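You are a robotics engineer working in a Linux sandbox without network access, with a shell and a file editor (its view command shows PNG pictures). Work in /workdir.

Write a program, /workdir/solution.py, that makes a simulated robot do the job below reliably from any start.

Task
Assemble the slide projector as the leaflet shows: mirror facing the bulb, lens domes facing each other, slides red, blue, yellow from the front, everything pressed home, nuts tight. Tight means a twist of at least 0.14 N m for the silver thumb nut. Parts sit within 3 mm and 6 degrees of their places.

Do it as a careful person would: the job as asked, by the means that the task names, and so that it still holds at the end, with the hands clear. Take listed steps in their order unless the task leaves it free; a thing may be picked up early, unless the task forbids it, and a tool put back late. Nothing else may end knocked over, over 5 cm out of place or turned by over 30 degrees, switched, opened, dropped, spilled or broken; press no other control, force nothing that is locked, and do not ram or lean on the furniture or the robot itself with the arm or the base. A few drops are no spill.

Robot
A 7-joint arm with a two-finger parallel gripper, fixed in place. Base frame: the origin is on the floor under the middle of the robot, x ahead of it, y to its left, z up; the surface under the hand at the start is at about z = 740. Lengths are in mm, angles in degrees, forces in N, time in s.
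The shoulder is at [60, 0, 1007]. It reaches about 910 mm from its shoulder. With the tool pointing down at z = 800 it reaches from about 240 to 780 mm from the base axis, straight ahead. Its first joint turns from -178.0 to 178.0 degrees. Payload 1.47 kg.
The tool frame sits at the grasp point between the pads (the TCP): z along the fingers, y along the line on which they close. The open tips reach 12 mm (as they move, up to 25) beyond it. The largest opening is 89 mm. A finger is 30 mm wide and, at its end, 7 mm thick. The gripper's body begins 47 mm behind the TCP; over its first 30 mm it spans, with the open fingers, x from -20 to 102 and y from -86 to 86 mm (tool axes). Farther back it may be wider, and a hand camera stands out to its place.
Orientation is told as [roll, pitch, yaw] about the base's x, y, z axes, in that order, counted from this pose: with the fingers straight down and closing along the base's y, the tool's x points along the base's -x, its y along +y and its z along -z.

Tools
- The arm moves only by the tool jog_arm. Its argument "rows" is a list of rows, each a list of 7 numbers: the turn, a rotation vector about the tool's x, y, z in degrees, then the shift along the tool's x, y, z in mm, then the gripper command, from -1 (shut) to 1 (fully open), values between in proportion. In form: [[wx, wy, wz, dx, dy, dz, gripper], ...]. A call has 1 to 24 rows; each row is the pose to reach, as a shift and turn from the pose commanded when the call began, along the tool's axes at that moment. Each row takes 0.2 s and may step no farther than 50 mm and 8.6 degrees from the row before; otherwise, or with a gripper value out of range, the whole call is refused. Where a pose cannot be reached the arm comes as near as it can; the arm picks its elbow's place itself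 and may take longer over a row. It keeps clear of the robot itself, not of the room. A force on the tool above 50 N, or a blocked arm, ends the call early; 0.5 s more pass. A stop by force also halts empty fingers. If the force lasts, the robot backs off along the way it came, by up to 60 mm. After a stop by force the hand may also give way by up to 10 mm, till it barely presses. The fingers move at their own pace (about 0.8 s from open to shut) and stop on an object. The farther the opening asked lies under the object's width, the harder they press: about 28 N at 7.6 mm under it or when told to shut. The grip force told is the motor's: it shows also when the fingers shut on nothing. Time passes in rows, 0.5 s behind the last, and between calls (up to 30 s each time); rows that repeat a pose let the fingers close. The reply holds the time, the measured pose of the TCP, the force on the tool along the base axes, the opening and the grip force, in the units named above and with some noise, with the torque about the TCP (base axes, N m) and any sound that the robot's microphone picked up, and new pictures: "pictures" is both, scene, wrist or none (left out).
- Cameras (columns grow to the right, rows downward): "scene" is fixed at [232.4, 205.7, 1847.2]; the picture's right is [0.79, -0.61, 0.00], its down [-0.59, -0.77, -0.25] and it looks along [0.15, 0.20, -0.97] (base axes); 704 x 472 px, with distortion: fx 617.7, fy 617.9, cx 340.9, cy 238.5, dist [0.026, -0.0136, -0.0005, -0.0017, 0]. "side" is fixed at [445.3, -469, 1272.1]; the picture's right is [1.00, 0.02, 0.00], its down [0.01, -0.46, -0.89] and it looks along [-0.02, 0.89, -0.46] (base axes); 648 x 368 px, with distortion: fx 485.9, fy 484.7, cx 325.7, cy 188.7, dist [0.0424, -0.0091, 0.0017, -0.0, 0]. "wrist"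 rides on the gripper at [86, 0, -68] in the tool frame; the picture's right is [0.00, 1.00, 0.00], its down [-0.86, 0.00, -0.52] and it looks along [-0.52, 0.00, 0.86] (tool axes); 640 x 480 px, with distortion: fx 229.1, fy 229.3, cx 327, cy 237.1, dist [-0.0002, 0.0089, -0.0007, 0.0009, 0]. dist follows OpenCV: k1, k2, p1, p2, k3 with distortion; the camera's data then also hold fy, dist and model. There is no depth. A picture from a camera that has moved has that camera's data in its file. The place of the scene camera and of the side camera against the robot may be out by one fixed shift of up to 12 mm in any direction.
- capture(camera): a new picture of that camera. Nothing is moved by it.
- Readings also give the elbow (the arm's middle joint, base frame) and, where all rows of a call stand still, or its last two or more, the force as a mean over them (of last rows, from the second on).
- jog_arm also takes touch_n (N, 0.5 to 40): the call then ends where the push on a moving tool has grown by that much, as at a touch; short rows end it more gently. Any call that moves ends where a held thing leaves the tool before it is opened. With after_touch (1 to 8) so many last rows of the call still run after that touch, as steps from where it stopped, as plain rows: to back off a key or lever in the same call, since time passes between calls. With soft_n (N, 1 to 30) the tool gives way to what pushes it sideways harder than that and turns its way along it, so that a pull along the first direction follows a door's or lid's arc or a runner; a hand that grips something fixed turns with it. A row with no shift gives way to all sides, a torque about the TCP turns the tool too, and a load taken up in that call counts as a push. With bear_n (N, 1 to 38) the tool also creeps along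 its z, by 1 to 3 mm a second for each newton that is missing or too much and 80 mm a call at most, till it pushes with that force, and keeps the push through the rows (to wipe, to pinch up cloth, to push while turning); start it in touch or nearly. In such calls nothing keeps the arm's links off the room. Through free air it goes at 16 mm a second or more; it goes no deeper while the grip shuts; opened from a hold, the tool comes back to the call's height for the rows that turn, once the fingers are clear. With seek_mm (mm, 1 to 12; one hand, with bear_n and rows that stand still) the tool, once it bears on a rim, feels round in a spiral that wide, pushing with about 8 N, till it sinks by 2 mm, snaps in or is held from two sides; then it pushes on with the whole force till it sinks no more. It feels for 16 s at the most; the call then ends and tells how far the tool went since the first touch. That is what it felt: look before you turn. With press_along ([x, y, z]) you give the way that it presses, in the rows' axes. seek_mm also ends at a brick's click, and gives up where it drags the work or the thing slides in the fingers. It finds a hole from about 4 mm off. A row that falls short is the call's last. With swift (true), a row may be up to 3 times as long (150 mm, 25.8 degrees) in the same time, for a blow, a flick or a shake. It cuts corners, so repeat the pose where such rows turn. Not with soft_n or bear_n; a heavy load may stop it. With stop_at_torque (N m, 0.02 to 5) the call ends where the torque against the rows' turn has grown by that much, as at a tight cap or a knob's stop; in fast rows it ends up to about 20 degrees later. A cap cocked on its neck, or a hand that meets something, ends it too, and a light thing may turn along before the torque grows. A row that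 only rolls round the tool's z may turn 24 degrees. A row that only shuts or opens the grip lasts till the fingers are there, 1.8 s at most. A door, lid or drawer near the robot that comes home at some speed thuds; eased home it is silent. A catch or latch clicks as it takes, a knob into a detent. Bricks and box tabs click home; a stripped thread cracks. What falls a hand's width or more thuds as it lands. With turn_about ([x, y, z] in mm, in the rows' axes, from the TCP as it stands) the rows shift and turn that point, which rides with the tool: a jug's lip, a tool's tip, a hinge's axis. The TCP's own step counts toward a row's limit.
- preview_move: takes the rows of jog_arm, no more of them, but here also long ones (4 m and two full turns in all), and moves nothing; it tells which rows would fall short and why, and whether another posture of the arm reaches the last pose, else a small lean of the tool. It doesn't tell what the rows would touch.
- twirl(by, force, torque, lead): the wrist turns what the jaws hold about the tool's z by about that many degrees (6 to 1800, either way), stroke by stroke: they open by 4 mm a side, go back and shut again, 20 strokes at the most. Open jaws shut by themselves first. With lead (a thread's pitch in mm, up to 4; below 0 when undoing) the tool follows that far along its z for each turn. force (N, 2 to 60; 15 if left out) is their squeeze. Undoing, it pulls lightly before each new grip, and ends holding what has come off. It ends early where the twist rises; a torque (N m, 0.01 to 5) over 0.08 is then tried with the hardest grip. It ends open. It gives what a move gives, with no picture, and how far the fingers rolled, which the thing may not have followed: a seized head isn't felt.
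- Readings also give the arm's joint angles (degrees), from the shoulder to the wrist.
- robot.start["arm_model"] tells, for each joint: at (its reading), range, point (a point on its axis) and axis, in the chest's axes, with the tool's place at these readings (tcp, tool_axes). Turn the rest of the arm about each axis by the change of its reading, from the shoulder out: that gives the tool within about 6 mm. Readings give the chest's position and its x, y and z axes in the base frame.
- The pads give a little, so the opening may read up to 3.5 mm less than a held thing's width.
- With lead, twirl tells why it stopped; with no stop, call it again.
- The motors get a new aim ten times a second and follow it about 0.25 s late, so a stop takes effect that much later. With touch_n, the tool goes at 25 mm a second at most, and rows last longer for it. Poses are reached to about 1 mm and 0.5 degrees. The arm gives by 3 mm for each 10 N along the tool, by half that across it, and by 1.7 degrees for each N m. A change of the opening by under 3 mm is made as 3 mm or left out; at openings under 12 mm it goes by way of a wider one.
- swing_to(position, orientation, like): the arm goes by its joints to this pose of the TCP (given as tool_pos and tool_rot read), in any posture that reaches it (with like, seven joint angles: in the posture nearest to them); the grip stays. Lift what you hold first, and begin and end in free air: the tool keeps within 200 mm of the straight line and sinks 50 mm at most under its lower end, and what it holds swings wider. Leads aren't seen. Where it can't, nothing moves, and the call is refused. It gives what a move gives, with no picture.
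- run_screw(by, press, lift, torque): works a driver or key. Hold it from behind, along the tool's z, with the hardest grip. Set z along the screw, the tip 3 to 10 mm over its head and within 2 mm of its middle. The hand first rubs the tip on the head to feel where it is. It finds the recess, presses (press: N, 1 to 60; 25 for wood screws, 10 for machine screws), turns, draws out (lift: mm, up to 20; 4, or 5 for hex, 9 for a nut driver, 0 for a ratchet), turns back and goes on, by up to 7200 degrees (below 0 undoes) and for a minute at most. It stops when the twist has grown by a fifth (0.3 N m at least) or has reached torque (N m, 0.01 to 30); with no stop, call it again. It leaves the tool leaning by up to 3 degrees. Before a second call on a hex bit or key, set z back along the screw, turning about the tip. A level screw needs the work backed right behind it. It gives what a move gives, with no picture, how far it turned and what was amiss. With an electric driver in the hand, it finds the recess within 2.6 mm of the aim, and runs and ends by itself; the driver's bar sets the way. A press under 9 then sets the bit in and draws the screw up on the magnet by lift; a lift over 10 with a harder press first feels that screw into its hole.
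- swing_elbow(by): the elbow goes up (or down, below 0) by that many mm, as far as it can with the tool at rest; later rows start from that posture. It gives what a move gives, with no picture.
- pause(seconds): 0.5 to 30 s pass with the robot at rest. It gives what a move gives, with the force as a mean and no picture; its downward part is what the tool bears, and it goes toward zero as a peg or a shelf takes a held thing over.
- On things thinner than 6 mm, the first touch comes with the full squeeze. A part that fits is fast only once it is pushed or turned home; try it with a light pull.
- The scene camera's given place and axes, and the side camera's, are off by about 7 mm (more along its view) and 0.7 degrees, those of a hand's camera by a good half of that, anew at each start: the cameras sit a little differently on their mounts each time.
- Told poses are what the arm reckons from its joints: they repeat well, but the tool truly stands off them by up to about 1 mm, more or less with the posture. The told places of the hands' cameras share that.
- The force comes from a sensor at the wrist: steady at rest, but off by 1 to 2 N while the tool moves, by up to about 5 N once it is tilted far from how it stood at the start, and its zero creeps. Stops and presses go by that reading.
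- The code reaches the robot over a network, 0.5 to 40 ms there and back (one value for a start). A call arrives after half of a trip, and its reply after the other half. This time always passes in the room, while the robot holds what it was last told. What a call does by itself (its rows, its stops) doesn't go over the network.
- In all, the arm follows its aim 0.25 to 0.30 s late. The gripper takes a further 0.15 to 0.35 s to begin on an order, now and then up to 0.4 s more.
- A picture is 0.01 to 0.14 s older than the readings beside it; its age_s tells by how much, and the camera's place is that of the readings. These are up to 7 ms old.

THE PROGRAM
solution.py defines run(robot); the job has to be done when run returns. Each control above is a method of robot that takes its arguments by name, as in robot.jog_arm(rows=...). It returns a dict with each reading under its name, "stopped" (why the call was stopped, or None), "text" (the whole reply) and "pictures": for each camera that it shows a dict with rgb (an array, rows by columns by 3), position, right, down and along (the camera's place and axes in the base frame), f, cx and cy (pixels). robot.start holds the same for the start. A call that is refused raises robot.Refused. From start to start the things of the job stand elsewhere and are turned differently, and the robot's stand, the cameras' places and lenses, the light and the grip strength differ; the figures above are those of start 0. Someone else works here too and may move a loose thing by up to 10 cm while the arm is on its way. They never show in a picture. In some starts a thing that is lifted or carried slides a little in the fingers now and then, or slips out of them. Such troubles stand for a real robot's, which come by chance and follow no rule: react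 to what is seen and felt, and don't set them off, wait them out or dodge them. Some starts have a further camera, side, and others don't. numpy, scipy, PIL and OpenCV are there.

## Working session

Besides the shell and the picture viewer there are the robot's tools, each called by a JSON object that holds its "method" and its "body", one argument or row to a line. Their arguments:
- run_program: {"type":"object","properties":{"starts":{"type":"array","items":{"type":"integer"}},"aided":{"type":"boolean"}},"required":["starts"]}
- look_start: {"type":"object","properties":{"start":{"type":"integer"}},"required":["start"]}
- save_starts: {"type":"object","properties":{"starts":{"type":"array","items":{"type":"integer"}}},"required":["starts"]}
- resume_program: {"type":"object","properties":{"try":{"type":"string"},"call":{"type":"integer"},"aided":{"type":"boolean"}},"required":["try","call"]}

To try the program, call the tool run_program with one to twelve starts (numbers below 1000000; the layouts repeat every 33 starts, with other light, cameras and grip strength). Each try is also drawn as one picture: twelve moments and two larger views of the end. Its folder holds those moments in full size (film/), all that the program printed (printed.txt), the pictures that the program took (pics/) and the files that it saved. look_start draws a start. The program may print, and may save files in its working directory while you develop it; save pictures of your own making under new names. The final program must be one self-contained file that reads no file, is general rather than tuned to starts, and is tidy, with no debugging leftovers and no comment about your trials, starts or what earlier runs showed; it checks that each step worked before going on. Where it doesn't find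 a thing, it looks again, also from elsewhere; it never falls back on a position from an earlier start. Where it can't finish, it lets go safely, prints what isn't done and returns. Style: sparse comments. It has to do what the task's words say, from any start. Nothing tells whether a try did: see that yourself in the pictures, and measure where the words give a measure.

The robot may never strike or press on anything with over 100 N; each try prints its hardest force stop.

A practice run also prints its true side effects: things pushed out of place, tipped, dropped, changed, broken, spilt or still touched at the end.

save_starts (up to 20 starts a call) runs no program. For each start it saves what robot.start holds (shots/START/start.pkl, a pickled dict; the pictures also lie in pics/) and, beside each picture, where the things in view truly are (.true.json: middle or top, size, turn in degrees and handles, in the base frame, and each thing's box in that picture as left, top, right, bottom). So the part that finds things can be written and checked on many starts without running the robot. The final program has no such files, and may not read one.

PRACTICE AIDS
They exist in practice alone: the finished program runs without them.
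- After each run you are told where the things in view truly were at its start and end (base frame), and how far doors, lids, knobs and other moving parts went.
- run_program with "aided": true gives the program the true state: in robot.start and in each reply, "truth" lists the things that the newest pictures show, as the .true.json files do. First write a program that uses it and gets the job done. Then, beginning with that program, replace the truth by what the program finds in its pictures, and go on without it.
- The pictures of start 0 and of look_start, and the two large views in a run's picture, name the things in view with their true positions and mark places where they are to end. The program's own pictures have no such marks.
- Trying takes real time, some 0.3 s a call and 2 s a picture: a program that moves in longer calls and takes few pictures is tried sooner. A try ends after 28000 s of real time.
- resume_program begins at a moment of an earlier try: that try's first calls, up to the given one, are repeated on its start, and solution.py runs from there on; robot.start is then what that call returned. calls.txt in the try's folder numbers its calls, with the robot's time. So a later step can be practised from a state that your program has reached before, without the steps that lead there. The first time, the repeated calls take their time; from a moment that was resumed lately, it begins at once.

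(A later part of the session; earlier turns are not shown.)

```bash
cd /workdir && wc -l src/*.py && cat src/a_geom.py src/b_models.py
```

```text
  260 src/a_geom.py
  141 src/b_models.py
  210 src/c_view.py
  393 src/d_sight.py
  148 src/e_arm.py
  232 src/f_plan.py
   32 src/g_steps.py
  410 src/h_job.py
 1826 total
"""Assembles the slide projector.

Every part has a solid model that is fitted to the hand camera's pictures.
Grips are chosen by reach and clearance, and each part is pushed home by feel.
Lengths are in mm, angles in degrees, forces in N.
"""
import itertools
from functools import cached_property, lru_cache

import cv2
import numpy as np
from scipy.spatial import ConvexHull, cKDTree
from scipy.spatial.transform import Rotation

X, Y, Z = np.eye(3)
norm = np.linalg.norm
CUBE = np.array(list(itertools.product((-1, 1), repeat=3)))
LATTICE = np.array(list(itertools.product((-1, 0, 1), repeat=3)))
TABLE_Z = 740


# ---------------------------------------------------------------- poses

def rot(axis, angle):
    return cv2.Rodrigues(np.asarray(axis, float) * np.radians(angle))[0]


def rotvec(R):
    return Rotation.from_matrix(R).as_rotvec(degrees=True)


def pose(p=(0, 0, 0), R=None):
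    T = np.eye(4)
    T[:3, 3] = p
    if R is not None:
        T[:3, :3] = R
    return T


def twist(change):
    return pose(change[:3], rot(change[3:], 1))


def untwist(T):
    return np.r_[T[:3, 3], rotvec(T[:3, :3])]


def inv(T):
    return pose(-T[:3, :3].T @ T[:3, 3], T[:3, :3].T)


def apply(T, points):
    return np.asarray(points, float) @ T[:3, :3].T + T[:3, 3]


def shifted(T, by):
    return pose(T[:3, 3] + by, T[:3, :3])


def turned(T, R, about):
    return pose(about + R @ (T[:3, 3] - about), R @ T[:3, :3])


def unit(v):
    return v / np.maximum(norm(v, axis=-1, keepdims=True), 1e-9)


def heading(v):
    return np.degrees(np.arctan2(v[1], v[0]))


def wrap(angle):
    return (angle + 180) % 360 - 180


def angle_between(a, b):
    return np.degrees(np.arccos(np.clip(unit(a) @ unit(b), -1, 1)))


def aligning(a, b):
    """The smallest rotation that takes direction a to direction b."""
    return rot(unit(np.cross(a, b)), angle_between(a, b))


def orthonormal(M):
    u, _, v = np.linalg.svd(M)
    return u @ v


# ---------------------------------------------------------------- solid models

# Colour of a top face, and how much darker and brighter the material may look.
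MATERIALS = {
    'table': ((78, 97, 81), 0.45, 1.4),
    'wood': ((165, 143, 106), 0.45, 1.3),
    'rack': ((135, 104, 70), 0.4, 1.25),
    'iron': ((66, 74, 70), 0.25, 1.35),
    'black': ((43, 42, 41), 0.15, 1.7),
    'steel': ((160, 160, 157), 0.5, 1.7),
    'cream': ((180, 170, 141), 0.55, 1.3),
    'brass': ((128, 94, 32), 0.4, 2.0),
    'maroon': ((90, 40, 35), 0.45, 1.4),
    'green': ((47, 108, 70), 0.45, 1.4),
    'red': ((142, 42, 32), 0.45, 1.4),
    'blue': ((48, 74, 130), 0.4, 1.4),
    'yellow': ((175, 138, 36), 0.5, 1.35),
    'paper': ((140, 137, 126), 0.55, 1.5),
    'glass': ((128, 129, 112), 0.55, 1.3),
    'hole': ((46, 35, 22), 0.1, 2.0),
}
MATERIAL = {name: i for i, name in enumerate(MATERIALS)}
COLOURS = np.array([m[0] for m in MATERIALS.values()], float)


def solid(material, x, y, z, axis=-1, edges=True):
    """A box, or the cylinder along `axis` inside it. A lone number is a half size."""
    span = np.array([sorted(s) if np.ndim(s) else (-s, s) for s in (x, y, z)], float)
    return span.mean(1), np.diff(span)[:, 0] / 2, axis, MATERIAL[material], edges


def rod(material, radius, z, x=0, y=0, edges=True):
    return solid(material, (x - radius, x + radius), (y - radius, y + radius), z, 2, edges)


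def spread(half, step):
    n = max(1, int(round(2 * half / step)))
    return ((np.arange(n) + 0.5) / n * 2 - 1) * half


class Shape:
    def __init__(self, solids, step=3.0):
        self.centre, self.half, self.axis, self.material, self.crisp = map(np.array, zip(*solids))
        self.step = step
        self.round = np.flatnonzero(self.axis >= 0)
        self.radial = 1 - np.eye(3)[self.axis[self.round]]
        self.radius = (self.half[self.round] * self.radial).max(1, initial=0)
        low, high = (self.centre - self.half).min(0), (self.centre + self.half).max(0)
        self.middle, self.size = (low + high) / 2, high - low
        self.reach = norm(self.size) / 2

    def depths(self, points):
        """Signed distance of each point from each solid."""
        rel = points[:, None] - self.centre
        q = np.abs(rel) - self.half
        out = norm(np.maximum(q, 0), axis=2) + np.minimum(q.max(2), 0)
        if len(self.round):
            side = norm(rel[:, self.round] * self.radial, axis=2) - self.radius
            end = (q[:, self.round] * (1 - self.radial)).sum(2)
            out[:, self.round] = (np.hypot(np.maximum(side, 0), np.maximum(end, 0))
                                  + np.minimum(np.maximum(side, end), 0))
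        return out

    def cast(self, origin, rays):
        """Where rays from one origin first hit: ray parameter, material and normal."""
        rel = origin - self.centre
        slope = 1 / np.where(np.abs(rays) < 1e-9, 1e-9, rays)
        near, far = 0, np.inf
        for k in range(3):
            mid = -slope[:, k, None] * rel[:, k]
            half = np.abs(slope[:, k, None]) * self.half[:, k]
            near, far = np.maximum(near, mid - half), np.minimum(far, mid + half)
        if len(self.round):
            flat = rel[self.round] * self.radial
            a, b = rays ** 2 @ self.radial.T + 1e-12, rays @ flat.T
            disc = b * b - a * ((flat ** 2).sum(1) - self.radius ** 2)
            root = np.where(disc > 0, np.sqrt(np.abs(disc)), -np.inf)
            near[:, self.round] = np.maximum(near[:, self.round], (-b - root) / a)
            far[:, self.round] = np.minimum(far[:, self.round], (root - b) / a)
        near[near >= far] = np.inf
        i = near.argmin(1)
        t = near[np.arange(len(rays)), i]
        local = (rel[i] + np.minimum(t, 1e3)[:, None] * rays) / self.half[i]
        face = np.eye(3)[np.abs(local).argmax(1)]
        mantle = (self.axis[i] >= 0) & (np.abs(local[np.arange(len(i)), self.axis[i]]) < 0.999)
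        face[mantle] = 1 - np.eye(3)[self.axis[i][mantle]]
        return t, self.material[i], unit(face * local)

    def rim(self, i, step):
        n = max(8, int(2 * np.pi * self.half[i, self.axis[i] - 1] / step))
        angles = np.arange(n) * 2 * np.pi / n
        return np.roll(np.c_[0 * angles, np.cos(angles), np.sin(angles)], self.axis[i], 1)

    @cached_property
    def creases(self):
        """Points on the outer edges: place, tangent, outward direction and solid."""
        rows = []
        for i in np.flatnonzero(self.crisp):
            c, h, axes = self.centre[i], self.half[i], np.eye(3)
            if self.axis[i] >= 0:
                for end, out in itertools.product((-1, 1), self.rim(i, self.step)):
                    along = end * axes[self.axis[i]]
                    rows.append((c + h * (along + out), along, out, i))
                continue
            for k, s, t in itertools.product(range(3), (-1, 1), (-1, 1)):
                a, b = s * axes[k - 1], t * axes[k - 2]
                if h[k] > 0.5:
                    rows += [(c + h * (a + b) + u * axes[k], a, b, i)
                             for u in spread(h[k], max(self.step, h[k] / 25))]
        P, A, B, owner = map(np.array, zip(*rows))
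        keep = np.ones(len(P), bool)
        for s, t in ((1, 1), (1, -1), (-1, 1)):
            keep &= self.depths(P + 0.02 * (s * A + t * B)).min(1) > 0
        return P[keep], np.cross(A, B)[keep], (A + B)[keep], owner[keep]

    def edges(self, eye):
        """The creases, and the cylinders' outlines as seen from `eye`."""
        rows = [self.creases]
        for i, radial, r in zip(self.round, self.radial, self.radius):
            to_eye = (eye - self.centre[i]) * radial
            along = 1 - radial
            length = self.half[i] @ along
            if self.crisp[i] and length > 1 and norm(to_eye) > r:
                u = spread(length, self.step)[:, None]
                for side in (-1, 1):
                    out = rot(along, side * np.degrees(np.arccos(r / norm(to_eye)))) @ unit(to_eye)
                    rows.append((self.centre[i] + r * out + u * along, along + 0 * u, out + 0 * u,
                                 np.full(len(u), i)))
        return [np.concatenate(column) for column in zip(*rows)]

    @cached_property
    def patches(self):
        """Points spread over what shows from outside, the lesser colours early: place, normal and material."""
        rng, rows = np.random.default_rng(0), []
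        for direction in unit(rng.normal(size=(120, 3))):
            eye = self.middle + 6 * self.reach * direction
            rays = self.middle + rng.uniform(-0.5, 0.5, (50, 3)) * self.size - eye
            t, material, normal = self.cast(eye, rays)
            hit = np.isfinite(t)
            rows.append((eye + t[hit, None] * rays[hit], normal[hit], material[hit]))
        columns = [np.concatenate(column) for column in zip(*rows)]
        share = np.bincount(columns[2])[columns[2]] / len(columns[2])
        order = np.argsort(rng.exponential(np.where(share > 0.08, share, 1) ** 0.5))
        return [column[order] for column in columns]

    @cached_property
    def skin(self):
        """Points all over the outer surface, for clearance checks."""
        step, rows = max(3.0, self.step), []
        for i, (c, h) in enumerate(zip(self.centre, self.half)):
            ticks = [np.linspace(-s, s, int(2 * s / step) + 2) for s in h]
            for k in range(3) if self.axis[i] < 0 else [self.axis[i]]:
                grid = np.meshgrid(*[t[[0, -1]] if j == k else t for j, t in enumerate(ticks)])
                rows.append(c + np.stack(grid, -1).reshape(-1, 3))
            if self.axis[i] >= 0:
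                along = np.eye(3)[self.axis[i]]
                rows += [c + h * self.rim(i, step) + u * along for u in ticks[self.axis[i]]]
        points = np.concatenate(rows)
        depth = np.concatenate([self.depths(p).min(1) for p in np.array_split(points, 20)])
        return points[np.abs(depth) < 0.01]

    @cached_property
    def corners(self):
        return self.skin[ConvexHull(self.skin).vertices]

    @cached_property
    def main(self):
        """The material that shows most."""
        return np.bincount(self.patches[2][self.patches[2] != MATERIAL['glass']]).argmax()


def capped(make, z):
    """A dark upright solid with a bright top."""
    return [make('iron', (z[0], z[1] - 0.6)), make('steel', (z[1] - 0.6, z[1]))]


def channels(material, x, y, gap, span, z):
    """Two upright U profiles around (x, y) that take a plate 2 * gap thick and 2 * span wide."""
    solids = []
    for side in (-1, 1):
        end = y + side * span
        solids.append(solid(material, (x - gap - 2.85, x + gap + 2.85), (end, end + side * 2.85), z))
        solids += [solid(material, (x + s * gap, x + s * (gap + 2.85)), (end - side * 4.3, end), z)
                   for s in (-1, 1)]
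    return solids


MIRROR_X, REAR_LENS_X, FILTER_X, FRONT_LENS_X = -139, -69, -41, -13
SOCKET_X, GATE_X, STUD_X, STUD_Y, PIN_X, PIN_Y = -104, 28, 93.9, 37, 140, -49
PLATE_RACKS = [(x, -85, 9) for x in (-95, -45, 5, 55)]
SLIDE_RACKS = [(x, -90, 9) for x in (-100, -60, -20)]
STRAP_RACK = (0, -10, 17)
SLIDE_PITCH, CHIMNEY_X = 58, -28.2
BOARD = solid('wood', 124.7, 134.7, (0, 9))


def bed_shape():
    solids = [solid('iron', 159.6, 67.8, (0, 18)), solid('black', (-151, -0.8), 35.5, (18, 23)),
              rod('cream', 11.4, (23, 39), SOCKET_X), rod('hole', 6.6, (39, 39.05), SOCKET_X),
              rod('brass', 6.8, (18, 23.5), PIN_X, PIN_Y), rod('steel', 2.6, (23.5, 34.7), PIN_X, PIN_Y),
              solid('iron', (80, 108), 28, (18, 28), edges=False)]
    for x in (MIRROR_X, REAR_LENS_X, FILTER_X, FRONT_LENS_X):
        solids += channels('black', x, 0, 4.4, 28.4, (23, 51.3))
        solids += channels('steel', x, 0, 4.4, 28.4, (51.3, 51.9))
    for s in (-1, 1):
        solids += capped(lambda m, z: solid(m, (GATE_X + s * 8.5, GATE_X + s * 11.3), 39.7, z), (18, 30.8))
        solids += capped(lambda m, z: solid(m, (GATE_X - 8.5, GATE_X + 8.5), (s * 30.7, s * 33.5), z), (18, 25.3))
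        solids += capped(lambda m, z: rod(m, 6.4, z, STUD_X, s * STUD_Y), (18, 77.2))
        solids.append(rod('steel', 2.9, (77.2, 95.8), STUD_X, s * STUD_Y))
        solids += [solid('iron', (80, 108), (s * y, s * 28), (y + 21, y + 28), edges=False) for y in (7, 14, 21, 27)]
    return Shape(solids)


def optics_board_shape():
    solids = [BOARD, rod('rack', 11.4, (9, 22.5), 102, -85)]
    for x, y, _ in PLATE_RACKS:
        solids += channels('rack', x, y, 5, 29, (9, 23))
    return Shape(solids, 4)


def slides_board_shape():
    solids = [BOARD, solid('rack', (15.5, 44.5), (76, 104), (9, 18), edges=False)]
    solids += channels('rack', -95, 45, 9, 31, (9, 20))
    solids += [solid('rack', 19.8, (y - 3.8, y + 3.8), (9, 17)) for y in (-30, 10)]
    for x, y, _ in SLIDE_RACKS:
        solids += channels('rack', x, y, 2, 25.8, (9, 22.5))
    return Shape(solids, 4)


def leaflet_shape():
    sheet = [solid('paper', (0.577 * z, 0.577 * z + 7), 210, (z, z + 11), edges=False) for z in range(2, 270, 11)]
    return Shape([solid('paper', (0, 190), 210, (0, 2))] + sheet, 8)


def plate_shape(material, faces, dome=()):
    """A framed glass standing on the origin; its mirror side or dome looks along +x."""
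    solids = [solid(material, 3.8, 27.8, (0, 59.8))]
    solids += [solid('glass', (s * 3.8, s * 3.85), 22, (8.4, 52.4), 0) for s in faces]
    solids += [solid('glass', (x - 2, x), r, (30 - r, 30 + r), 0, edges=False) for x, r in dome]
    return Shape(solids, 2)


def slide_shape(material):
    windows = [solid('glass', (s * 1.4, s * 1.45), 17, (13, 37), edges=False) for s in (-1, 1)]
    return Shape([solid(material, 1.4, 24.8, (0, 50))] + windows, 2)


def carrier_shape():
    solids = [solid('cream', 7.9, 29.7, (0, 13.5)), solid('cream', 7.9, 88.8, (13.5, 17))]
    for y in (-SLIDE_PITCH, 0, SLIDE_PITCH):
        solids += channels('cream', 0, y, 2.1, 25.5, (17, 43))
    return Shape(solids)


SHAPES = {
    'bed': bed_shape(),
    'board': Shape([BOARD], 4),
    'optics board': optics_board_shape(),
    'slides board': slides_board_shape(),
    'leaflet': leaflet_shape(),
    'hem': Shape([solid('paper', (0, 30), 210, (0, 2))], 8),
    'bulb': Shape([rod('brass', 6, (0, 11.5)), rod('brass', 9, (11.5, 17.9)), rod('cream', 11.65, (17.9, 49)),
                   rod('blue', 11.7, (49, 52)), rod('blue', 8, (52, 57), edges=False)], 1.5),
    'knob': Shape([rod('cream', 13.1, (0, 18.1))], 1.5),
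    'mirror': plate_shape('black', (1,)),
    'lens': plate_shape('brass', (-1, 1), ((5.85, 19), (7.85, 14), (9.85, 7))),
    'filter': plate_shape('green', (-1, 1)),
    'house': Shape([solid('maroon', 77, 38.1, (0, 76.7)), rod('maroon', 16.8, (76.7, 93.5), CHIMNEY_X),
                    rod('steel', 16.8, (93.5, 94.6), CHIMNEY_X), solid('black', (77, 77.1), 23, (12.7, 58.7), 0)]),
    'cowl': Shape([rod('black', 20.4, (0, 16)), rod('black', 12, (16, 20), edges=False)], 1.5),
    'barrel': Shape([rod('steel', 23.3, (-34.1, -22.5)), rod('black', 20.4, (-22.5, 6.6)),
                     rod('black', 24.9, (6.6, 34.1))], 2),
    'strap': Shape([solid('brass', 10.9, 45.9, (0, 7.9))]
                   + [rod('hole', 3.6, z, 0, y) for y in (-STUD_Y, STUD_Y) for z in ((7.9, 7.95), (-0.05, 0))], 1.5),
    'nut': Shape([rod('steel', 10.45, (0, 12.4)), rod('hole', 3, (12.4, 12.45)), rod('hole', 3, (-0.05, 0))], 1.2),
    'carrier': carrier_shape(),
    'red slide': slide_shape('red'),
    'blue slide': slide_shape('blue'),
    'yellow slide': slide_shape('yellow'),
}
BOARDS = ('optics board', 'slides board')
FIXTURES = BOARDS + ('board', 'bed', 'leaflet', 'hem')
ROUND = ('bulb', 'knob', 'cowl', 'barrel', 'nut 1', 'nut 2')
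SLIDES = ('red slide', 'blue slide', 'yellow slide')
RACKS = {
    'optics board': [(('mirror', 'lens 1', 'lens 2', 'filter'), PLATE_RACKS)],
    'slides board': [(SLIDES, SLIDE_RACKS), (('strap',), [STRAP_RACK])],
}
UPRIGHT, LYING, HALF_TURN = np.eye(3), rot(Y, 90), rot(Z, 180)
HOMES = {
    'bulb': ('optics board', [pose((102, -85, 11))]),
    'carrier': ('slides board', [pose((-95, 45, 9))]),
    'nut': ('slides board', [pose((45, -95, 9)), pose((98, -95, 9))]),
}
USUAL = {'bulb': [UPRIGHT, LYING], 'barrel': [LYING]}
FALLEN = {'barrel': [UPRIGHT, rot(Y, 180)], 'house': [rot(X, 90), rot(X, -90)], 'bulb': [], 'strap': [LYING],
          'mirror': [LYING, LYING.T], 'lens': [LYING, LYING.T], 'cowl': [LYING, rot(Y, 180)]}


def kind_of(name):
    return name.rstrip(' 12')


def attitudes(name, fallen=False):
    """The ways in which a part may rest."""
    return USUAL.get(name, [UPRIGHT]) + (FALLEN.get(kind_of(name), [LYING]) if fallen else [])


def shape_of(name):
    return SHAPES[kind_of(name)]
```

```bash
cd /workdir && cat src/c_view.py
```

```text
# ---------------------------------------------------------------- pictures

FLAT = (30, 30, 0.2, 0.1, 0.1, 20)
RACKED = (2, 2, 0.3, 1, 1, 2)
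STILL = (8, 8, 0.3, 0.8, 0.8, 6)
LOOSE = (30, 30, 4, 6, 6, 20)


def tip_length(width):
    """How far the finger tips reach beyond the TCP at an opening."""
    return np.sqrt(55 ** 2 - (width / 2 - 9) ** 2) - 30


def finger_solids(width):
    h, tip, solids = width / 2, tip_length(width), []
    for s in (-1, 1):
        solids += [solid('black', 15, (s * h, s * (h + 7)), (tip - 39, tip)),
                   solid('black', 8, (s * (h + 7), s * (h + 13)), (tip - 39, tip - 7)),
                   solid('black', 15, (s * h, s * (h + 17)), (tip - 70, tip - 39)),
                   solid('black', 10, (s * (h + 10), s * (h + 30)), (tip - 70, tip - 48)),
                   solid('black', 10, (s * (h + 10), s * (h + 42)), (tip - 88, tip - 60))]
    return solids


@lru_cache(None)
def hand_shape(width):
    return Shape(finger_solids(width) + [
        solid('black', 25, 52, (-90, -47)), solid('black', 38, 52, (-190, -90)), solid('black', 55, 55, (-320, -190)),
        solid('black', (-57, -25), 22, (-120, -78)), solid('black', (68, 106), 18, (-92, -50)),
        solid('black', (35, 75), 18, (-125, -76))], 30)


class Body:
    """A shape at a pose. `play` is how far that pose may be off along and about the axes of `frame`."""

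    def __init__(self, name, T, play=FLAT, frame=None, shape=None):
        self.name, self.T, self.play = name, T, np.array(play, float)
        self.shape = shape or shape_of(name)
        self.frame = pose(self.middle) if frame is None else frame
        self.guess, self.change = T, np.zeros(6)

    @property
    def middle(self):
        return apply(self.T, self.shape.middle)

    def nudge(self, change):
        self.change = self.change + change
        self.T = self.frame @ twist(self.change) @ inv(self.frame) @ self.guess


def to_lab(rgb):
    lab = cv2.cvtColor(np.clip(rgb / 255, 0, 1).astype(np.float32).reshape(-1, 1, 3), cv2.COLOR_RGB2Lab)
    return lab.reshape(rgb.shape) * np.float32([1, 1.3, 1.3])


def sample(image, uv):
    flat = uv.reshape(-1, 2)
    padded = np.zeros((len(flat) // 256 + 1, 256, 2), np.float32)
    padded.reshape(-1, 2)[:len(flat)] = flat
    values = cv2.remap(image, padded, None, cv2.INTER_LINEAR, borderMode=cv2.BORDER_REPLICATE)
    return values.reshape(-1, *image.shape[2:])[:len(flat)].reshape(uv.shape[:-1] + image.shape[2:])


class Camera:
    """What is learnt about a camera: its offset from the told place, and the light it sees."""

    def __init__(self):
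        self.offset, self.light = np.eye(4), np.ones(3)


class View:
    def __init__(self, picture, camera, tool=None, width=0):
        self.rgb, self.camera, self.tool, self.width = picture['rgb'], camera, tool, width
        self.picture = picture  # DEV
        axes = np.array([picture['right'], picture['down'], picture['along']]).T
        self.told = pose(picture['position'], orthonormal(axes))
        self.slack = np.eye(4)
        self.focal = np.array([picture['f'], picture.get('fy', picture['f'])])
        self.centre = np.array([picture['cx'], picture['cy']])
        self.dist = np.array(picture.get('dist', np.zeros(5)), float)

    @property
    def T(self):
        return self.told @ self.camera.offset @ self.slack

    @property
    def eye(self):
        return self.T[:3, 3]

    @cached_property
    def lab(self):
        return cv2.GaussianBlur(to_lab(self.rgb), (0, 0), 0.6)

    def project(self, points):
        local = apply(inv(self.T), points)
        depth = np.maximum(local[..., 2], 1)
        x, y = np.clip(local[..., 0] / depth, -3, 3), np.clip(local[..., 1] / depth, -3, 3)
        k1, k2, p1, p2 = self.dist[:4]
        r2 = x * x + y * y
        scale = 1 + r2 * (k1 + r2 * k2) + 2 * (p1 * y + p2 * x)
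        return np.stack([x * scale + p2 * r2, y * scale + p1 * r2], -1) * self.focal + self.centre, depth

    def rays(self, uv):
        flat = ((np.asarray(uv, float) - self.centre) / self.focal).reshape(-1, 1, 2)
        xy = cv2.undistortPoints(flat, np.eye(3), self.dist)[:, 0]
        return np.c_[xy, np.ones(len(xy))] @ self.T[:3, :3].T

    def on_plane(self, uv, z):
        rays = self.rays(uv)
        return self.eye + rays * ((z - self.eye[2]) / np.minimum(rays[:, 2], -1e-3))[:, None]

    @cached_property
    def clear(self):
        """1 where the picture is not covered by the hand."""
        h, w = self.rgb.shape[:2]
        mask = np.zeros((h, w), np.uint8)
        if self.tool is not None:
            for centre, half, *_ in finger_solids(self.width):
                uv = self.project(apply(self.tool, centre + CUBE * half))[0]
                cv2.fillConvexPoly(mask, cv2.convexHull(np.int32(np.round(uv))), 1)
            mask = cv2.dilate(mask, np.ones((7, 7), np.uint8))
            mask[int(0.79 * h):] = 1
        mask[:4] = mask[-4:] = mask[:, :4] = mask[:, -4:] = 1
        return np.float32(1 - mask)

    def shows(self, body):
        return sample(self.clear, self.project(apply(body.T, body.shape.patches[0][:60]))[0]).mean() > 0.25

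    def trace(self, targets, bodies, floor=TABLE_Z):
        """Casts rays at the targets: share of the way to the first hit, its material and shade."""
        rays = targets - self.eye
        t = np.where(rays[:, 2] < 0, (floor - 0.5 - self.eye[2]) / np.minimum(rays[:, 2], -1e-6), 1e6)
        material, up = np.full(len(rays), MATERIAL['table']), np.ones(len(rays))
        directions = unit(rays)
        for body in bodies:
            to_body = body.middle - self.eye
            along = directions @ to_body
            near = np.flatnonzero(to_body @ to_body - along * np.abs(along) < body.shape.reach ** 2)
            if len(near):
                hit, m, normal = body.shape.cast(apply(inv(body.T), self.eye), rays[near] @ body.T[:3, :3])
                first = hit < t[near]
                i = near[first]
                t[i], material[i], up[i] = hit[first], m[first], normal[first] @ body.T[2, :3]
        return t, material, 0.68 + 0.32 * np.clip(up, -0.5, 1)


class Outline:
    """The edges of a body that show in a view, with the colours due on either side."""

    def __init__(self, body, view, others):
        self.body, self.view = body, view
        P, tangent, out, owner = body.shape.edges(apply(inv(body.T), view.eye))
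        R, scene = body.T[:3, :3], [body] + [b for b in others if b.name != body.name]
        world = apply(body.T, P)
        uv, depth = view.project(world)
        across = np.cross(tangent @ R.T, unit(world - view.eye))
        keep = np.flatnonzero((sample(view.clear, uv) > 0.99) & (depth > 25) & (norm(across, axis=1) > 0.2))
        keep = keep[view.trace(world[keep] + 0.05 * out[keep] @ R.T, scene, TABLE_Z - 4)[0] > 1 - 1.0 / depth[keep]]
        self.points, self.tangent, self.owner = P[keep], tangent[keep], owner[keep]
        step = unit(across[keep]) * (depth[keep] / view.focal[0])[:, None]
        self.sides, colours = [], []
        for side in (-1, 1):
            _, material, shade = view.trace(world[keep] + side * 1.2 * step, scene)
            self.sides.append(material)
            colours.append(COLOURS[material] * shade[:, None])
        self.step = step @ R
        self.change = to_lab(colours[1]) - to_lab(colours[0]) if len(keep) else np.zeros((0, 3))

    def locate(self):
        """Image places of the edge points, and the normals there."""
        view, T = self.view, self.body.T
        uv, _ = view.project(apply(T, self.points))
        along = unit(view.project(apply(T, self.points + 0.3 * self.tangent))[0] - uv)
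        normal = along[:, ::-1] * (1, -1)
        side = ((view.project(apply(T, self.points + self.step))[0] - uv) * normal).sum(1)
        return uv, normal * np.where(side < 0, -1, 1)[:, None]

    def slopes(self, normal):
        """How the edge points move along their normals with the camera, the body and the view."""
        view, frame = self.view, self.body.frame
        world = apply(self.body.T, self.points)
        local = apply(inv(view.T), world)
        across = normal * view.focal / local[:, 2:]
        by_point = np.c_[across, -(across * local[:, :2]).sum(1) / local[:, 2]]
        by_camera = -np.c_[by_point, np.radians(np.cross(local, by_point))]
        by_point = by_point @ view.T[:3, :3].T @ frame[:3, :3]
        by_turn = np.radians(np.cross(apply(inv(frame), world) - self.body.change[:3], by_point))
        return np.c_[by_camera, by_point, by_turn, by_camera]

    def measure(self, reach):
        """For each edge point: normal, distance in pixels to the picture's edge, and weight."""
        uv, normal = self.locate()
        offsets = np.arange(-reach - 1.5, reach + 1.6, 0.5)
        line = uv[:, None] + offsets[:, None] * normal[:, None]
        aside = normal[:, None, ::-1] * (1, -1)
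        profile = sum(sample(self.view.lab, line + k * aside) for k in (-1, 0, 1)) / 3
        slope = profile[:, 2:] - profile[:, :-2]
        size = norm(slope, axis=2)
        signed = np.einsum('nkc,nc->nk', slope, unit(self.change))
        distinct = (self.sides[0] != self.sides[1]) & (norm(self.change, axis=1) > 8)
        response = np.where(distinct[:, None], size * np.clip(0.4 + signed / (size + 1e-6), 0, 1), 0.7 * size)
        mid, before, after = response[:, 1:-1], response[:, :-2], response[:, 2:]
        peaks = np.sqrt(mid) * ((mid >= before) & (mid > after)) * np.exp(-(offsets[2:-2] / reach) ** 2)
        n, k = np.arange(len(uv)), peaks.argmax(1)
        curve = np.minimum(before[n, k] + after[n, k] - 2 * mid[n, k], -1e-6)
        miss = offsets[2:-2][k] + np.clip(0.25 * (before[n, k] - after[n, k]) / curve, -0.25, 0.25)
        strength = mid[n, k] * (peaks[n, k] > 0)
        return normal, miss, strength ** 2 / (strength ** 2 + 9)
```

```bash
cd /workdir && cat src/d_sight.py
```

```text
def fit(bodies, views, scene, reaches=(4, 3, 2, 1.5), calibrate=False):
    """Moves the bodies (and the camera's offset) until their edges lie on those in the pictures."""
    camera, first_view = views[0].camera, 6 + 6 * len(bodies)
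    mount = (8, 8, 8, 1, 1, 1) if calibrate else (1e-3,) * 6
    slack = (0.25, 0.25, 0.25, 0.05, 0.05, 0.05) if len(views) > 1 else (1e-3,) * 6
    stiffness = np.concatenate([mount, *[b.play for b in bodies], *[slack] * len(views)]) ** -2.0
    scene = [b for b in scene if b.name not in [a.name for a in bodies]] + bodies
    for round_, reach in enumerate(reaches):
        if round_ % 2 == 0:
            outlines = [(i, k, Outline(body, view, scene))
                        for i, body in enumerate(bodies) for k, view in enumerate(views)]
        state = [untwist(camera.offset) * calibrate, *[b.change for b in bodies],
                 *[untwist(v.slack) * (len(views) > 1) for v in views]]
        found = []
        for i, k, outline in outlines:
            if len(outline.points) > 3:
                normal, miss, weight = outline.measure(reach)
                columns = np.r_[0:6, 6 + 6 * i:12 + 6 * i, first_view + 6 * k:first_view + 6 * k + 6]
                found.append((columns, outline.slopes(normal), miss, weight))
        step = np.zeros(len(stiffness))
        for scale in (0.6, 0.35, 0.25):
            H, g = np.diag(stiffness), -stiffness * np.concatenate(state)
            for columns, J, miss, weight in found:
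                weighted = J.T * weight / (1 + ((miss - J @ step[columns]) / (scale * reach)) ** 2) ** 2
                H[np.ix_(columns, columns)] += weighted @ J
                g[columns] += weighted @ miss
            step = np.linalg.solve(H, g)
        camera.offset = camera.offset @ twist(step[:6] * calibrate)
        for body, change in zip(bodies, step[6:].reshape(-1, 6)):
            body.nudge(change)
        for view, change in zip(views, step[first_view:].reshape(-1, 6)):
            view.slack = view.slack @ twist(change)


def agreement(body, views, scene):
    """The share of a body's edges that the pictures bear out."""
    hits = total = 0
    for view in views:
        outline = Outline(body, view, scene)
        if len(outline.points) > 3:
            _, miss, weight = outline.measure(2.5)
            due = np.clip(norm(outline.change, axis=1) / 15, 0.2, 1) / norm(body.middle - view.eye)
            hits, total = hits + due @ (weight * np.exp(-(miss / 0.9) ** 2)), total + due.sum()
    return hits / (total + 0.06)


def blur(image, sigma):
    small = cv2.resize(np.float32(image), None, fx=1 / 8, fy=1 / 8, interpolation=cv2.INTER_AREA)
    return cv2.resize(cv2.GaussianBlur(small, (0, 0), sigma / 8), image.shape[1::-1])


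def table_points(view):
    """Points of the green table top that show in a view."""
    log = np.log(cv2.blur(view.rgb, (7, 7)) + 12.0)
    green = (log[..., 1] - 0.6 * log[..., 0] - 0.4 * log[..., 2]) * view.clear
    mask = np.uint8(green > np.quantile(green, 0.9) - 0.06)
    _, labels, stats, _ = cv2.connectedComponentsWithStats(cv2.erode(mask, np.ones((9, 9), np.uint8)))
    large = (stats[labels, cv2.CC_STAT_AREA] > 0.2 * stats[1:, cv2.CC_STAT_AREA].max(initial=0)) & (labels > 0)
    points = view.on_plane(np.argwhere(large[::6, ::6])[:, ::-1] * 6, TABLE_Z)
    return points[norm(points[:, :2], axis=1) < 1150]


class Evidence:
    """For each pixel, how much better a material explains it than the known bodies do."""

    def __init__(self, view, known, table):
        self.view, self.maps = view, {}
        h, w = view.rgb.shape[:2]
        uv = np.mgrid[:h:2, :w:2][::-1].reshape(2, -1).T + 0.5
        ground = view.on_plane(uv, TABLE_Z)
        share, due, _ = view.trace(ground, known)
        self.depth = cv2.resize(np.float32(share * view.project(ground)[1]).reshape(h // 2, w // 2), (w, h))
        due[(due == MATERIAL['table']) & (inset(table, ground) < -3)] = -1
        self.due = due.reshape(h // 2, w // 2).repeat(2, 0).repeat(2, 1)
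        rgb = cv2.GaussianBlur(np.float32(view.rgb), (0, 0), 0.7)
        self.lab = to_lab(rgb / self.light(rgb))
        self.usable = view.clear * cv2.erode(np.uint8((self.due >= 0) & (self.due != MATERIAL['paper'])), None, iterations=2)
        self.base = np.zeros((h, w), np.float32)
        for m in np.unique(due[due >= 0]):
            here = self.due == m
            self.base[here] = self.misfit(m, self.lab[here]) * (1 if m <= MATERIAL['wood'] else 0.4)

    def light(self, rgb):
        """The light on the table and the boards, smoothed over the picture."""
        ratio = np.log((rgb + 3) / (COLOURS[self.due] + 3))
        usable = (self.due >= 0) & (self.due <= MATERIAL['wood']) & (self.view.clear > 0)
        if usable.sum() < 2000:
            return self.view.camera.light
        samples = ratio[usable][::16]
        tint = samples - samples.mean(1, keepdims=True)
        keys, index, counts = np.unique(np.round(tint[:, ::2] / 0.06), axis=0, return_inverse=True, return_counts=True)
        field = usual = np.median(samples[index == (counts * (norm(keys, axis=1) < 3.5)).argmax()], 0)
        for tolerance in (0.04, 0.035):
            off = cv2.blur(ratio - field, (5, 5))
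            agree = usable & (off.std(2) < tolerance) & (np.abs(off.mean(2)) < 0.6)
            field = (blur(ratio * agree[..., None], 36) + 0.01 * usual) / (blur(agree, 36) + 0.01)[..., None]
        self.view.camera.light = np.exp(usual)
        return np.exp(field)

    @staticmethod
    def misfit(material, lab):
        colour, dark, bright = list(MATERIALS.values())[material]
        curve = to_lab(np.geomspace(dark, bright, 12)[:, None] * colour)
        a, b = (np.interp(lab[..., 0], curve[:, 0], curve[:, k]) for k in (1, 2))
        beyond = lab[..., 0] - np.clip(lab[..., 0], curve[0, 0], curve[-1, 0])
        tolerance = 2.5 + 0.13 * np.hypot(a, b)
        error = ((lab[..., 1] - a) ** 2 + (lab[..., 2] - b) ** 2) / tolerance ** 2 + (beyond / 3) ** 2
        return np.float32(np.minimum(2 * np.log1p(error / 3), 5))

    def sight(self, points):
        """Where points show in the picture, and how much that counts; nothing if a known body hides them."""
        uv, depth = self.view.project(points)
        return uv, sample(self.usable, uv) * (sample(self.depth, uv) > depth - 12) * np.minimum(300 / depth, 2) ** 2

    def __getitem__(self, material):
        if material not in self.maps:
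            self.maps[material] = np.clip(self.base - self.misfit(material, self.lab), -2, 3) * self.usable
        return self.maps[material]


def inset(polygon, points):
    """How far points lie inside a convex, counter-clockwise polygon."""
    inward = unit(np.roll(polygon, -1, 0) - polygon)[:, ::-1] * (-1, 1)
    return (points[..., :2] @ inward.T - (polygon * inward).sum(1)).min(-1)


def colour_scores(shape, R, places, evidence, count=60, by_area=False):
    """How well a shape, turned by R, matches the colours at each of the places, and ends where they end."""
    points, normals, materials = shape.patches
    chosen = np.flatnonzero((by_area | (normals @ R[2] > -0.3)) & (materials != MATERIAL['glass']))[:count]
    points, normals, materials = places[:, None] + points[chosen] @ R.T, normals[chosen] @ R.T, materials[chosen]
    halo, outward = footprint(shape, R, 0 if by_area else count // 2)
    # Pale flanks take on the colour of the ground, so they tell little against a pose.
    floor = np.where(np.isin(materials, (MATERIAL['cream'], MATERIAL['steel'])) & (normals[:, 2] < 0.6), -0.3, -2)
    total = weight = spill = rim = 0
    for seen in evidence:
        to_eye = unit(seen.view.eye - places - R @ shape.middle)
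        uv, counts = seen.sight(points)
        facing = np.maximum(to_eye @ normals.T, 0) * counts
        weight = weight + facing.sum(1)
        for m in np.unique(materials):
            these = materials == m
            total = total + (np.maximum(sample(seen[m], uv[:, these]), floor[these]) * facing[:, these]).sum(1)
        if not by_area:
            uv, counts = seen.sight(places[:, None] + halo)
            facing = (to_eye @ outward.T > -0.05) * counts
            rim = rim + facing.sum(1)
            spill = spill + (np.maximum(sample(seen[shape.main], uv), 0) * facing).sum(1)
    return total if by_area else total / (weight + 0.15 * len(chosen)) - spill / (rim + 0.1 * len(halo))


def footprint(shape, R, count):
    """Points on the ground just around a shape, and the outward directions there."""
    corners = shape.corners @ R.T
    hull = cv2.convexHull(np.float32(corners[:, :2]))[:, 0]
    sides = np.roll(hull, -1, 0) - hull
    ends = np.cumsum(norm(sides, axis=1))
    along = (np.arange(count) + 0.5) / count * ends[-1]
    i = np.searchsorted(ends, along)
    outward = unit(sides[i])[:, ::-1] * (1, -1)
    points = hull[i] + sides[i] - unit(sides[i]) * (ends[i] - along)[:, None] + (3 + 0.04 * shape.reach) * outward
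    return np.c_[points, np.full(count, corners[:, 2].min())], np.c_[outward, np.zeros(count)]


def rivals(body):
    """A body and, if its ends differ, the same body turned end for end."""
    T, kind = body.T, kind_of(body.name)
    if kind in ('barrel', 'bulb') and abs(T[2, 2]) < 0.7:
        turns = [rot(unit(Z - T[:3, 2] * T[2, 2]), 180)]
    else:
        turns = [rot(T[:3, 2], 180)] * (kind == 'house')
    return [Body(body.name, turned(T, R, body.middle), body.play) for R in [UPRIGHT] + turns]


def jitters(body, by=4):
    """A body, and further starts around it for a fit that may stick at a wrong edge."""
    axes = rot(Z, heading(body.T[:3, np.abs(body.T[2, :3]).argmin()]))
    return [Body(body.name, shifted(body.T, by * axes @ way), body.play, body.frame) for way in (0 * X, X, -X, Y, -Y)]


def plausibility(body):
    """A bonus for resting level, the more so in the usual way."""
    return sum(0.04 * any(angle_between(R[2], body.T[2, :3]) < 1.5 for R in attitudes(body.name, fallen))
               for fallen in (False, True))


class World:
    """Where the things are, as far as they have been seen."""

    def __init__(self, table, bodies=()):
        self.table, self.bodies, self.hosts = table, {body.name: body for body in bodies}, {}

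    def __getitem__(self, name):
        return self.bodies[name]

    def put(self, body):
        self.bodies[body.name] = body

    def carry(self, body):
        """Updates a body, and with it everything that sits on it."""
        change = body.T @ inv(self[body.name].T)
        for name, host in self.hosts.items():
            if host == body.name:
                self.carry(Body(name, change @ self[name].T))
        self.put(body)

    def without(self, *names):
        return [body for body in self.bodies.values() if body.name not in names]

    @property
    def boards(self):
        return [self[name] for name in BOARDS if name in self.bodies]

    def ground(self, points, margin=0):
        """The height of the table or board under each point."""
        height = np.full(points.shape[:-1], float(TABLE_Z))
        for board in self.boards:
            over = np.abs(apply(inv(board.T), points)) < board.shape.half[0] + margin
            height[over[..., :2].all(-1)] = TABLE_Z + 9
        return height

    def on_table(self, points, margin=0):
        """Which points lie over the open table or the boards."""
        inside = inset(self.table, points) > margin
        if 'leaflet' in self.bodies:
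            local = apply(inv(self['leaflet'].T), points)
            inside &= (norm(points[..., :2], axis=-1) < 1010) & ((local[..., 0] < -8) | (np.abs(local[..., 1]) > 218))
        return inside

    def resting(self, name, R, place, level=None):
        """The pose of a part turned by R and let down with its middle over the place."""
        shape = shape_of(name)
        T = pose(np.r_[place[:2], 0] - R @ shape.middle, R)
        points = apply(T, shape.skin)
        return shifted(T, Z * ((level or self.ground(points)) - points[:, 2]).max())

    def settlings(self, name, T):
        """The ways in which a part near T may lie: level, or tipped over a board's edge."""
        shape, R = shape_of(name), T[:3, :3]
        middle = apply(T, shape.middle)
        levels = {float(self.ground(middle, margin)) for margin in (-6, 6)}
        bodies = [Body(name, self.resting(name, R, middle, level)) for level in levels]
        for board, k in itertools.product(self.boards, (0, 1)):
            local = apply(inv(board.T), middle)
            beyond = np.abs(local[:2]) - board.shape.half[0, :2]
            if -6 < beyond[k] < shape.reach and beyond[1 - k] < 10:
                hinge = np.cross(Z, board.T[:3, k] * np.sign(local[k]))
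                steepest = np.degrees(np.arctan(9 / shape.size.max())) * 2
                bodies += [Body(name, self.resting(name, rot(hinge, a) @ R, middle), LOOSE)
                           for a in (steepest / 2, steepest)]
        return bodies

    def tumbles(self, name, evidence, middle):
        """The poses around a point, in any attitude, that explain most of the colours there."""
        shape, rng = shape_of(name), np.random.default_rng(0)

        def placed(R, around, spacing):
            places = around + spacing * LATTICE
            places[:, 2] = np.maximum(places[:, 2], self.ground(places) - ((shape.corners - shape.middle) @ R[2]).min() - 5)
            scores = colour_scores(shape, R, places - R @ shape.middle, evidence, 200, True)
            return scores.max(), R, places[scores.argmax()]

        found = [placed(R, middle, shape.reach / 4) for R in Rotation.random(400, random_state=rng).as_matrix()]
        for keep_best, spread_ in ((24, 12), (16, 8), (10, 5), (6, 2.5)):
            found = sorted(found, key=lambda f: -f[0])[:keep_best]
            for i, _ in itertools.product(range(keep_best), range(10)):
                _, R, place = found[i]
                trial_ = placed(rot(rng.normal(size=3), spread_) @ R, place, shape.reach * spread_ / 80)
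                found[i] = max(found[i], trial_, key=lambda f: f[0])
        return [Body(name, pose(place - R @ shape.middle, R), LOOSE) for _, R, place in found]

    def candidates(self, name, evidence, ways, around=0, radius=930, count=4):
        """The poses on the table at which the colours match a thing best."""
        shape = shape_of(name)
        step = float(np.clip(np.sort(shape.size)[1] / 4, 4, 20))
        ticks = [np.arange(low, high, step) for low, high in zip(self.table.min(0), self.table.max(0))]
        grid = np.stack(np.meshgrid(*ticks, [0.0]), -1)[:, :, 0]
        grid[..., 2] = TABLE_Z if name in FIXTURES else self.ground(grid)
        inside = self.on_table(grid) & (norm((grid - around)[..., :2], axis=2) < radius)
        if not inside.any():
            return []
        points, _, materials = shape.patches
        core, found = points.mean(0), []
        for attitude in ways:
            lift = Z * (core @ attitude[2] - (shape.skin @ attitude[2]).min())
            sights, hint = [seen.sight(grid + lift) for seen in evidence], 0
            for m in np.flatnonzero(np.bincount(materials) > 0.12 * len(materials)):
                matches = sum(np.maximum(sample(seen[m], uv), 0) * counts for seen, (uv, counts) in zip(evidence, sights))
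                offset = norm(((points[materials == m] - core) @ attitude.T)[:, :2], axis=1).mean()
                matches = cv2.GaussianBlur(matches / (0.5 + sum(counts for _, counts in sights)), (0, 0), 0.7 * offset / step)
                hint = hint + matches[inside] / (matches[inside].max() + 0.05)
            places = grid[inside][np.argsort(-hint)[:int(np.clip(16 * (shape.reach / step) ** 2, 800, 3000))]] + lift
            spins = name not in ROUND or abs(attitude[2, 2]) < 0.9
            turn = min(15, np.degrees(1.5 * step / shape.reach))
            for yaw in np.arange(0, 360, turn) if spins else [0]:
                R = rot(Z, yaw) @ attitude
                scores = colour_scores(shape, R, places - R @ core, evidence, 30)
                found += [(scores[i], R, places[i], turn * spins) for i in np.argsort(-scores)[:12 if spins else 200]]
        picked, best = [], []
        for _, R, place, turn in sorted(found, key=lambda f: -f[0]):
            if len(best) < 3 * count and all(norm(place - p) > 0.5 * shape.reach or norm(rotvec(R @ Q.T)) > 40
                                             for Q, p in picked):
                picked.append((R, place))
                for share in (0.7, 0.7, 0.35, 0.18):
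                    nearby = place + share * step * LATTICE[1::3]
                    turns = [rot(Z, a) @ R for a in {-share * turn, 0, share * turn}]
                    scores = np.array([colour_scores(shape, Q, nearby - Q @ core, evidence, 200) for Q in turns])
                    i, k = np.unravel_index(scores.argmax(), scores.shape)
                    R, place = turns[i], nearby[k]
                best.append((scores[i, k], pose(place - R @ core, R)))
        distinct = []
        for _, T in sorted(best, key=lambda b: -b[0]):
            if all(norm(untwist(inv(T) @ other) / (step, step, step, 15, 15, 15)) > 1 for other in distinct):
                distinct.append(T)
        return distinct[:count]

    def judge(self, bodies, evidence, reaches=(5, 3, 2, 1.5), bonus=lambda body: 0):
        """Fits rival guesses at one thing and returns the best, with its score."""
        views = [seen.view for seen in evidence]
        for body in bodies:
            showing = [view for view in views if view.shows(body)] or views
            scene = self.without(body.name)
            fit([body], showing, scene, reaches)
            colour = colour_scores(body.shape, body.T[:3, :3], body.T[None, :3, 3], evidence, 200)[0]
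            body.scores = colour, agreement(body, showing, scene)
            body.score = body.scores[1] + 0.25 * np.clip(colour, -2, 1.5)
        return max(bodies, key=lambda body: body.score + bonus(body))

    def evidence(self, views, *names):
        return [Evidence(view, self.without(*names), self.table) for view in views]

    def search(self, name, evidence, guesses=(), fallen=False, **region):
        """The best match for a loose part, resting level unless the pictures say otherwise."""
        ways = attitudes(name, fallen)
        board, homes = HOMES.get(kind_of(name), (None, []))
        bodies = [Body(name, self[board].T @ T, STILL) for T in homes] + list(guesses)
        for some in [[R] for R in ways] if fallen else [ways]:
            for T in self.candidates(name, evidence, some, count=2 + len(some), **region):
                bodies += self.settlings(name, T)
        if not bodies:
            return None
        widest = max(5, shape_of(name).reach / 6)
        best = self.judge(bodies, evidence, (widest, widest * 0.6, 4, 3, 2, 1.5), plausibility)
        up = max((R[2] for R in ways), key=lambda up: up @ best.T[2, :3])
        level = self.settlings(name, turned(best.T, aligning(best.T[:3, :3] @ up, Z), best.middle))
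        best = self.judge(jitters(best) + [Body(name, best.T, LOOSE)] + level, evidence, bonus=plausibility)
        return self.judge(rivals(best), evidence)

    def find_leaflet(self, evidence):
        """Finds the leaflet by its bottom edge; it faces the robot."""
        poses = [T if T[:2, 0] @ T[:2, 3] > 0 else T @ pose(30 * X, HALF_TURN)
                 for T in self.candidates('hem', evidence, [UPRIGHT], radius=np.inf)]
        return self.judge([Body('leaflet', T) for T in poses], evidence, (8, 6, 4, 3))

    def find_bed(self, evidence, **region):
        poses = self.candidates('bed', evidence, [UPRIGHT], count=5, **region)
        guesses = [Body('bed', T @ pose(R=R)) for T in poses for R in (UPRIGHT, HALF_TURN)]
        return self.judge(guesses, evidence, (10, 6, 4, 3, 2, 1.5))

    def find_boards(self, views):
        """Finds both boards, and tells them apart by what stands in their racks."""
        for name in BOARDS:
            evidence = self.evidence(views, name)
            guesses = [Body(name, T @ pose(R=rot(Z, a)), shape=SHAPES['board'])
                       for T in self.candidates('board', evidence, [UPRIGHT]) for a in (0, 90)]
            self.put(self.judge(guesses, evidence, (12, 8, 5, 3, 2, 1.5)))
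        evidence, wobble = self.evidence(views), np.mgrid[-8:9:4, -8:9:8, :1].reshape(3, -1).T

        def stock(board, T):
            return sum(max(colour_scores(shape_of(name), T[:3, :3], apply(T, rack + wobble), evidence).max()
                           for name in names) for names, racks in RACKS[board] for rack in np.array(racks))

        turns = [[board.T @ pose(R=rot(Z, a)) for a in (0, 90, 180, 270)] for board in self.boards]
        scores = np.array([[[stock(name, T) for T in poses] for name in BOARDS] for poses in turns])
        order = max(((0, 1), (1, 0)), key=lambda o: scores[(0, 1), o].max(1).sum())
        for i, k in enumerate(order):
            self.put(Body(BOARDS[k], turns[i][scores[i, k].argmax()]))
        fit(self.boards, views, self.without(), (12, 8, 5, 3))
        corners = [apply(board.T, 1.1 * board.shape.corners)[:, :2] for board in self.boards]
        self.table = cv2.convexHull(np.float32(np.concatenate([self.table] + corners)))[:, 0]

    def find_racked(self, evidence):
        """Shares out the racks among the plates, slides and strap that stand in them."""
        for board in self.boards:
            for names, racks in RACKS[board.name]:
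                poses = [board.T @ pose(rack) for rack in racks]
                scores = np.array([[colour_scores(shape_of(name), T[:3, :3], T[None, :3, 3], evidence, 200)[0]
                                    for T in poses] for name in names])
                order = max(itertools.permutations(range(len(names))), key=lambda o: scores[range(len(o)), o].sum())
                for name, k in zip(names, order):
                    self.put(Body(name, poses[k], RACKED))
```

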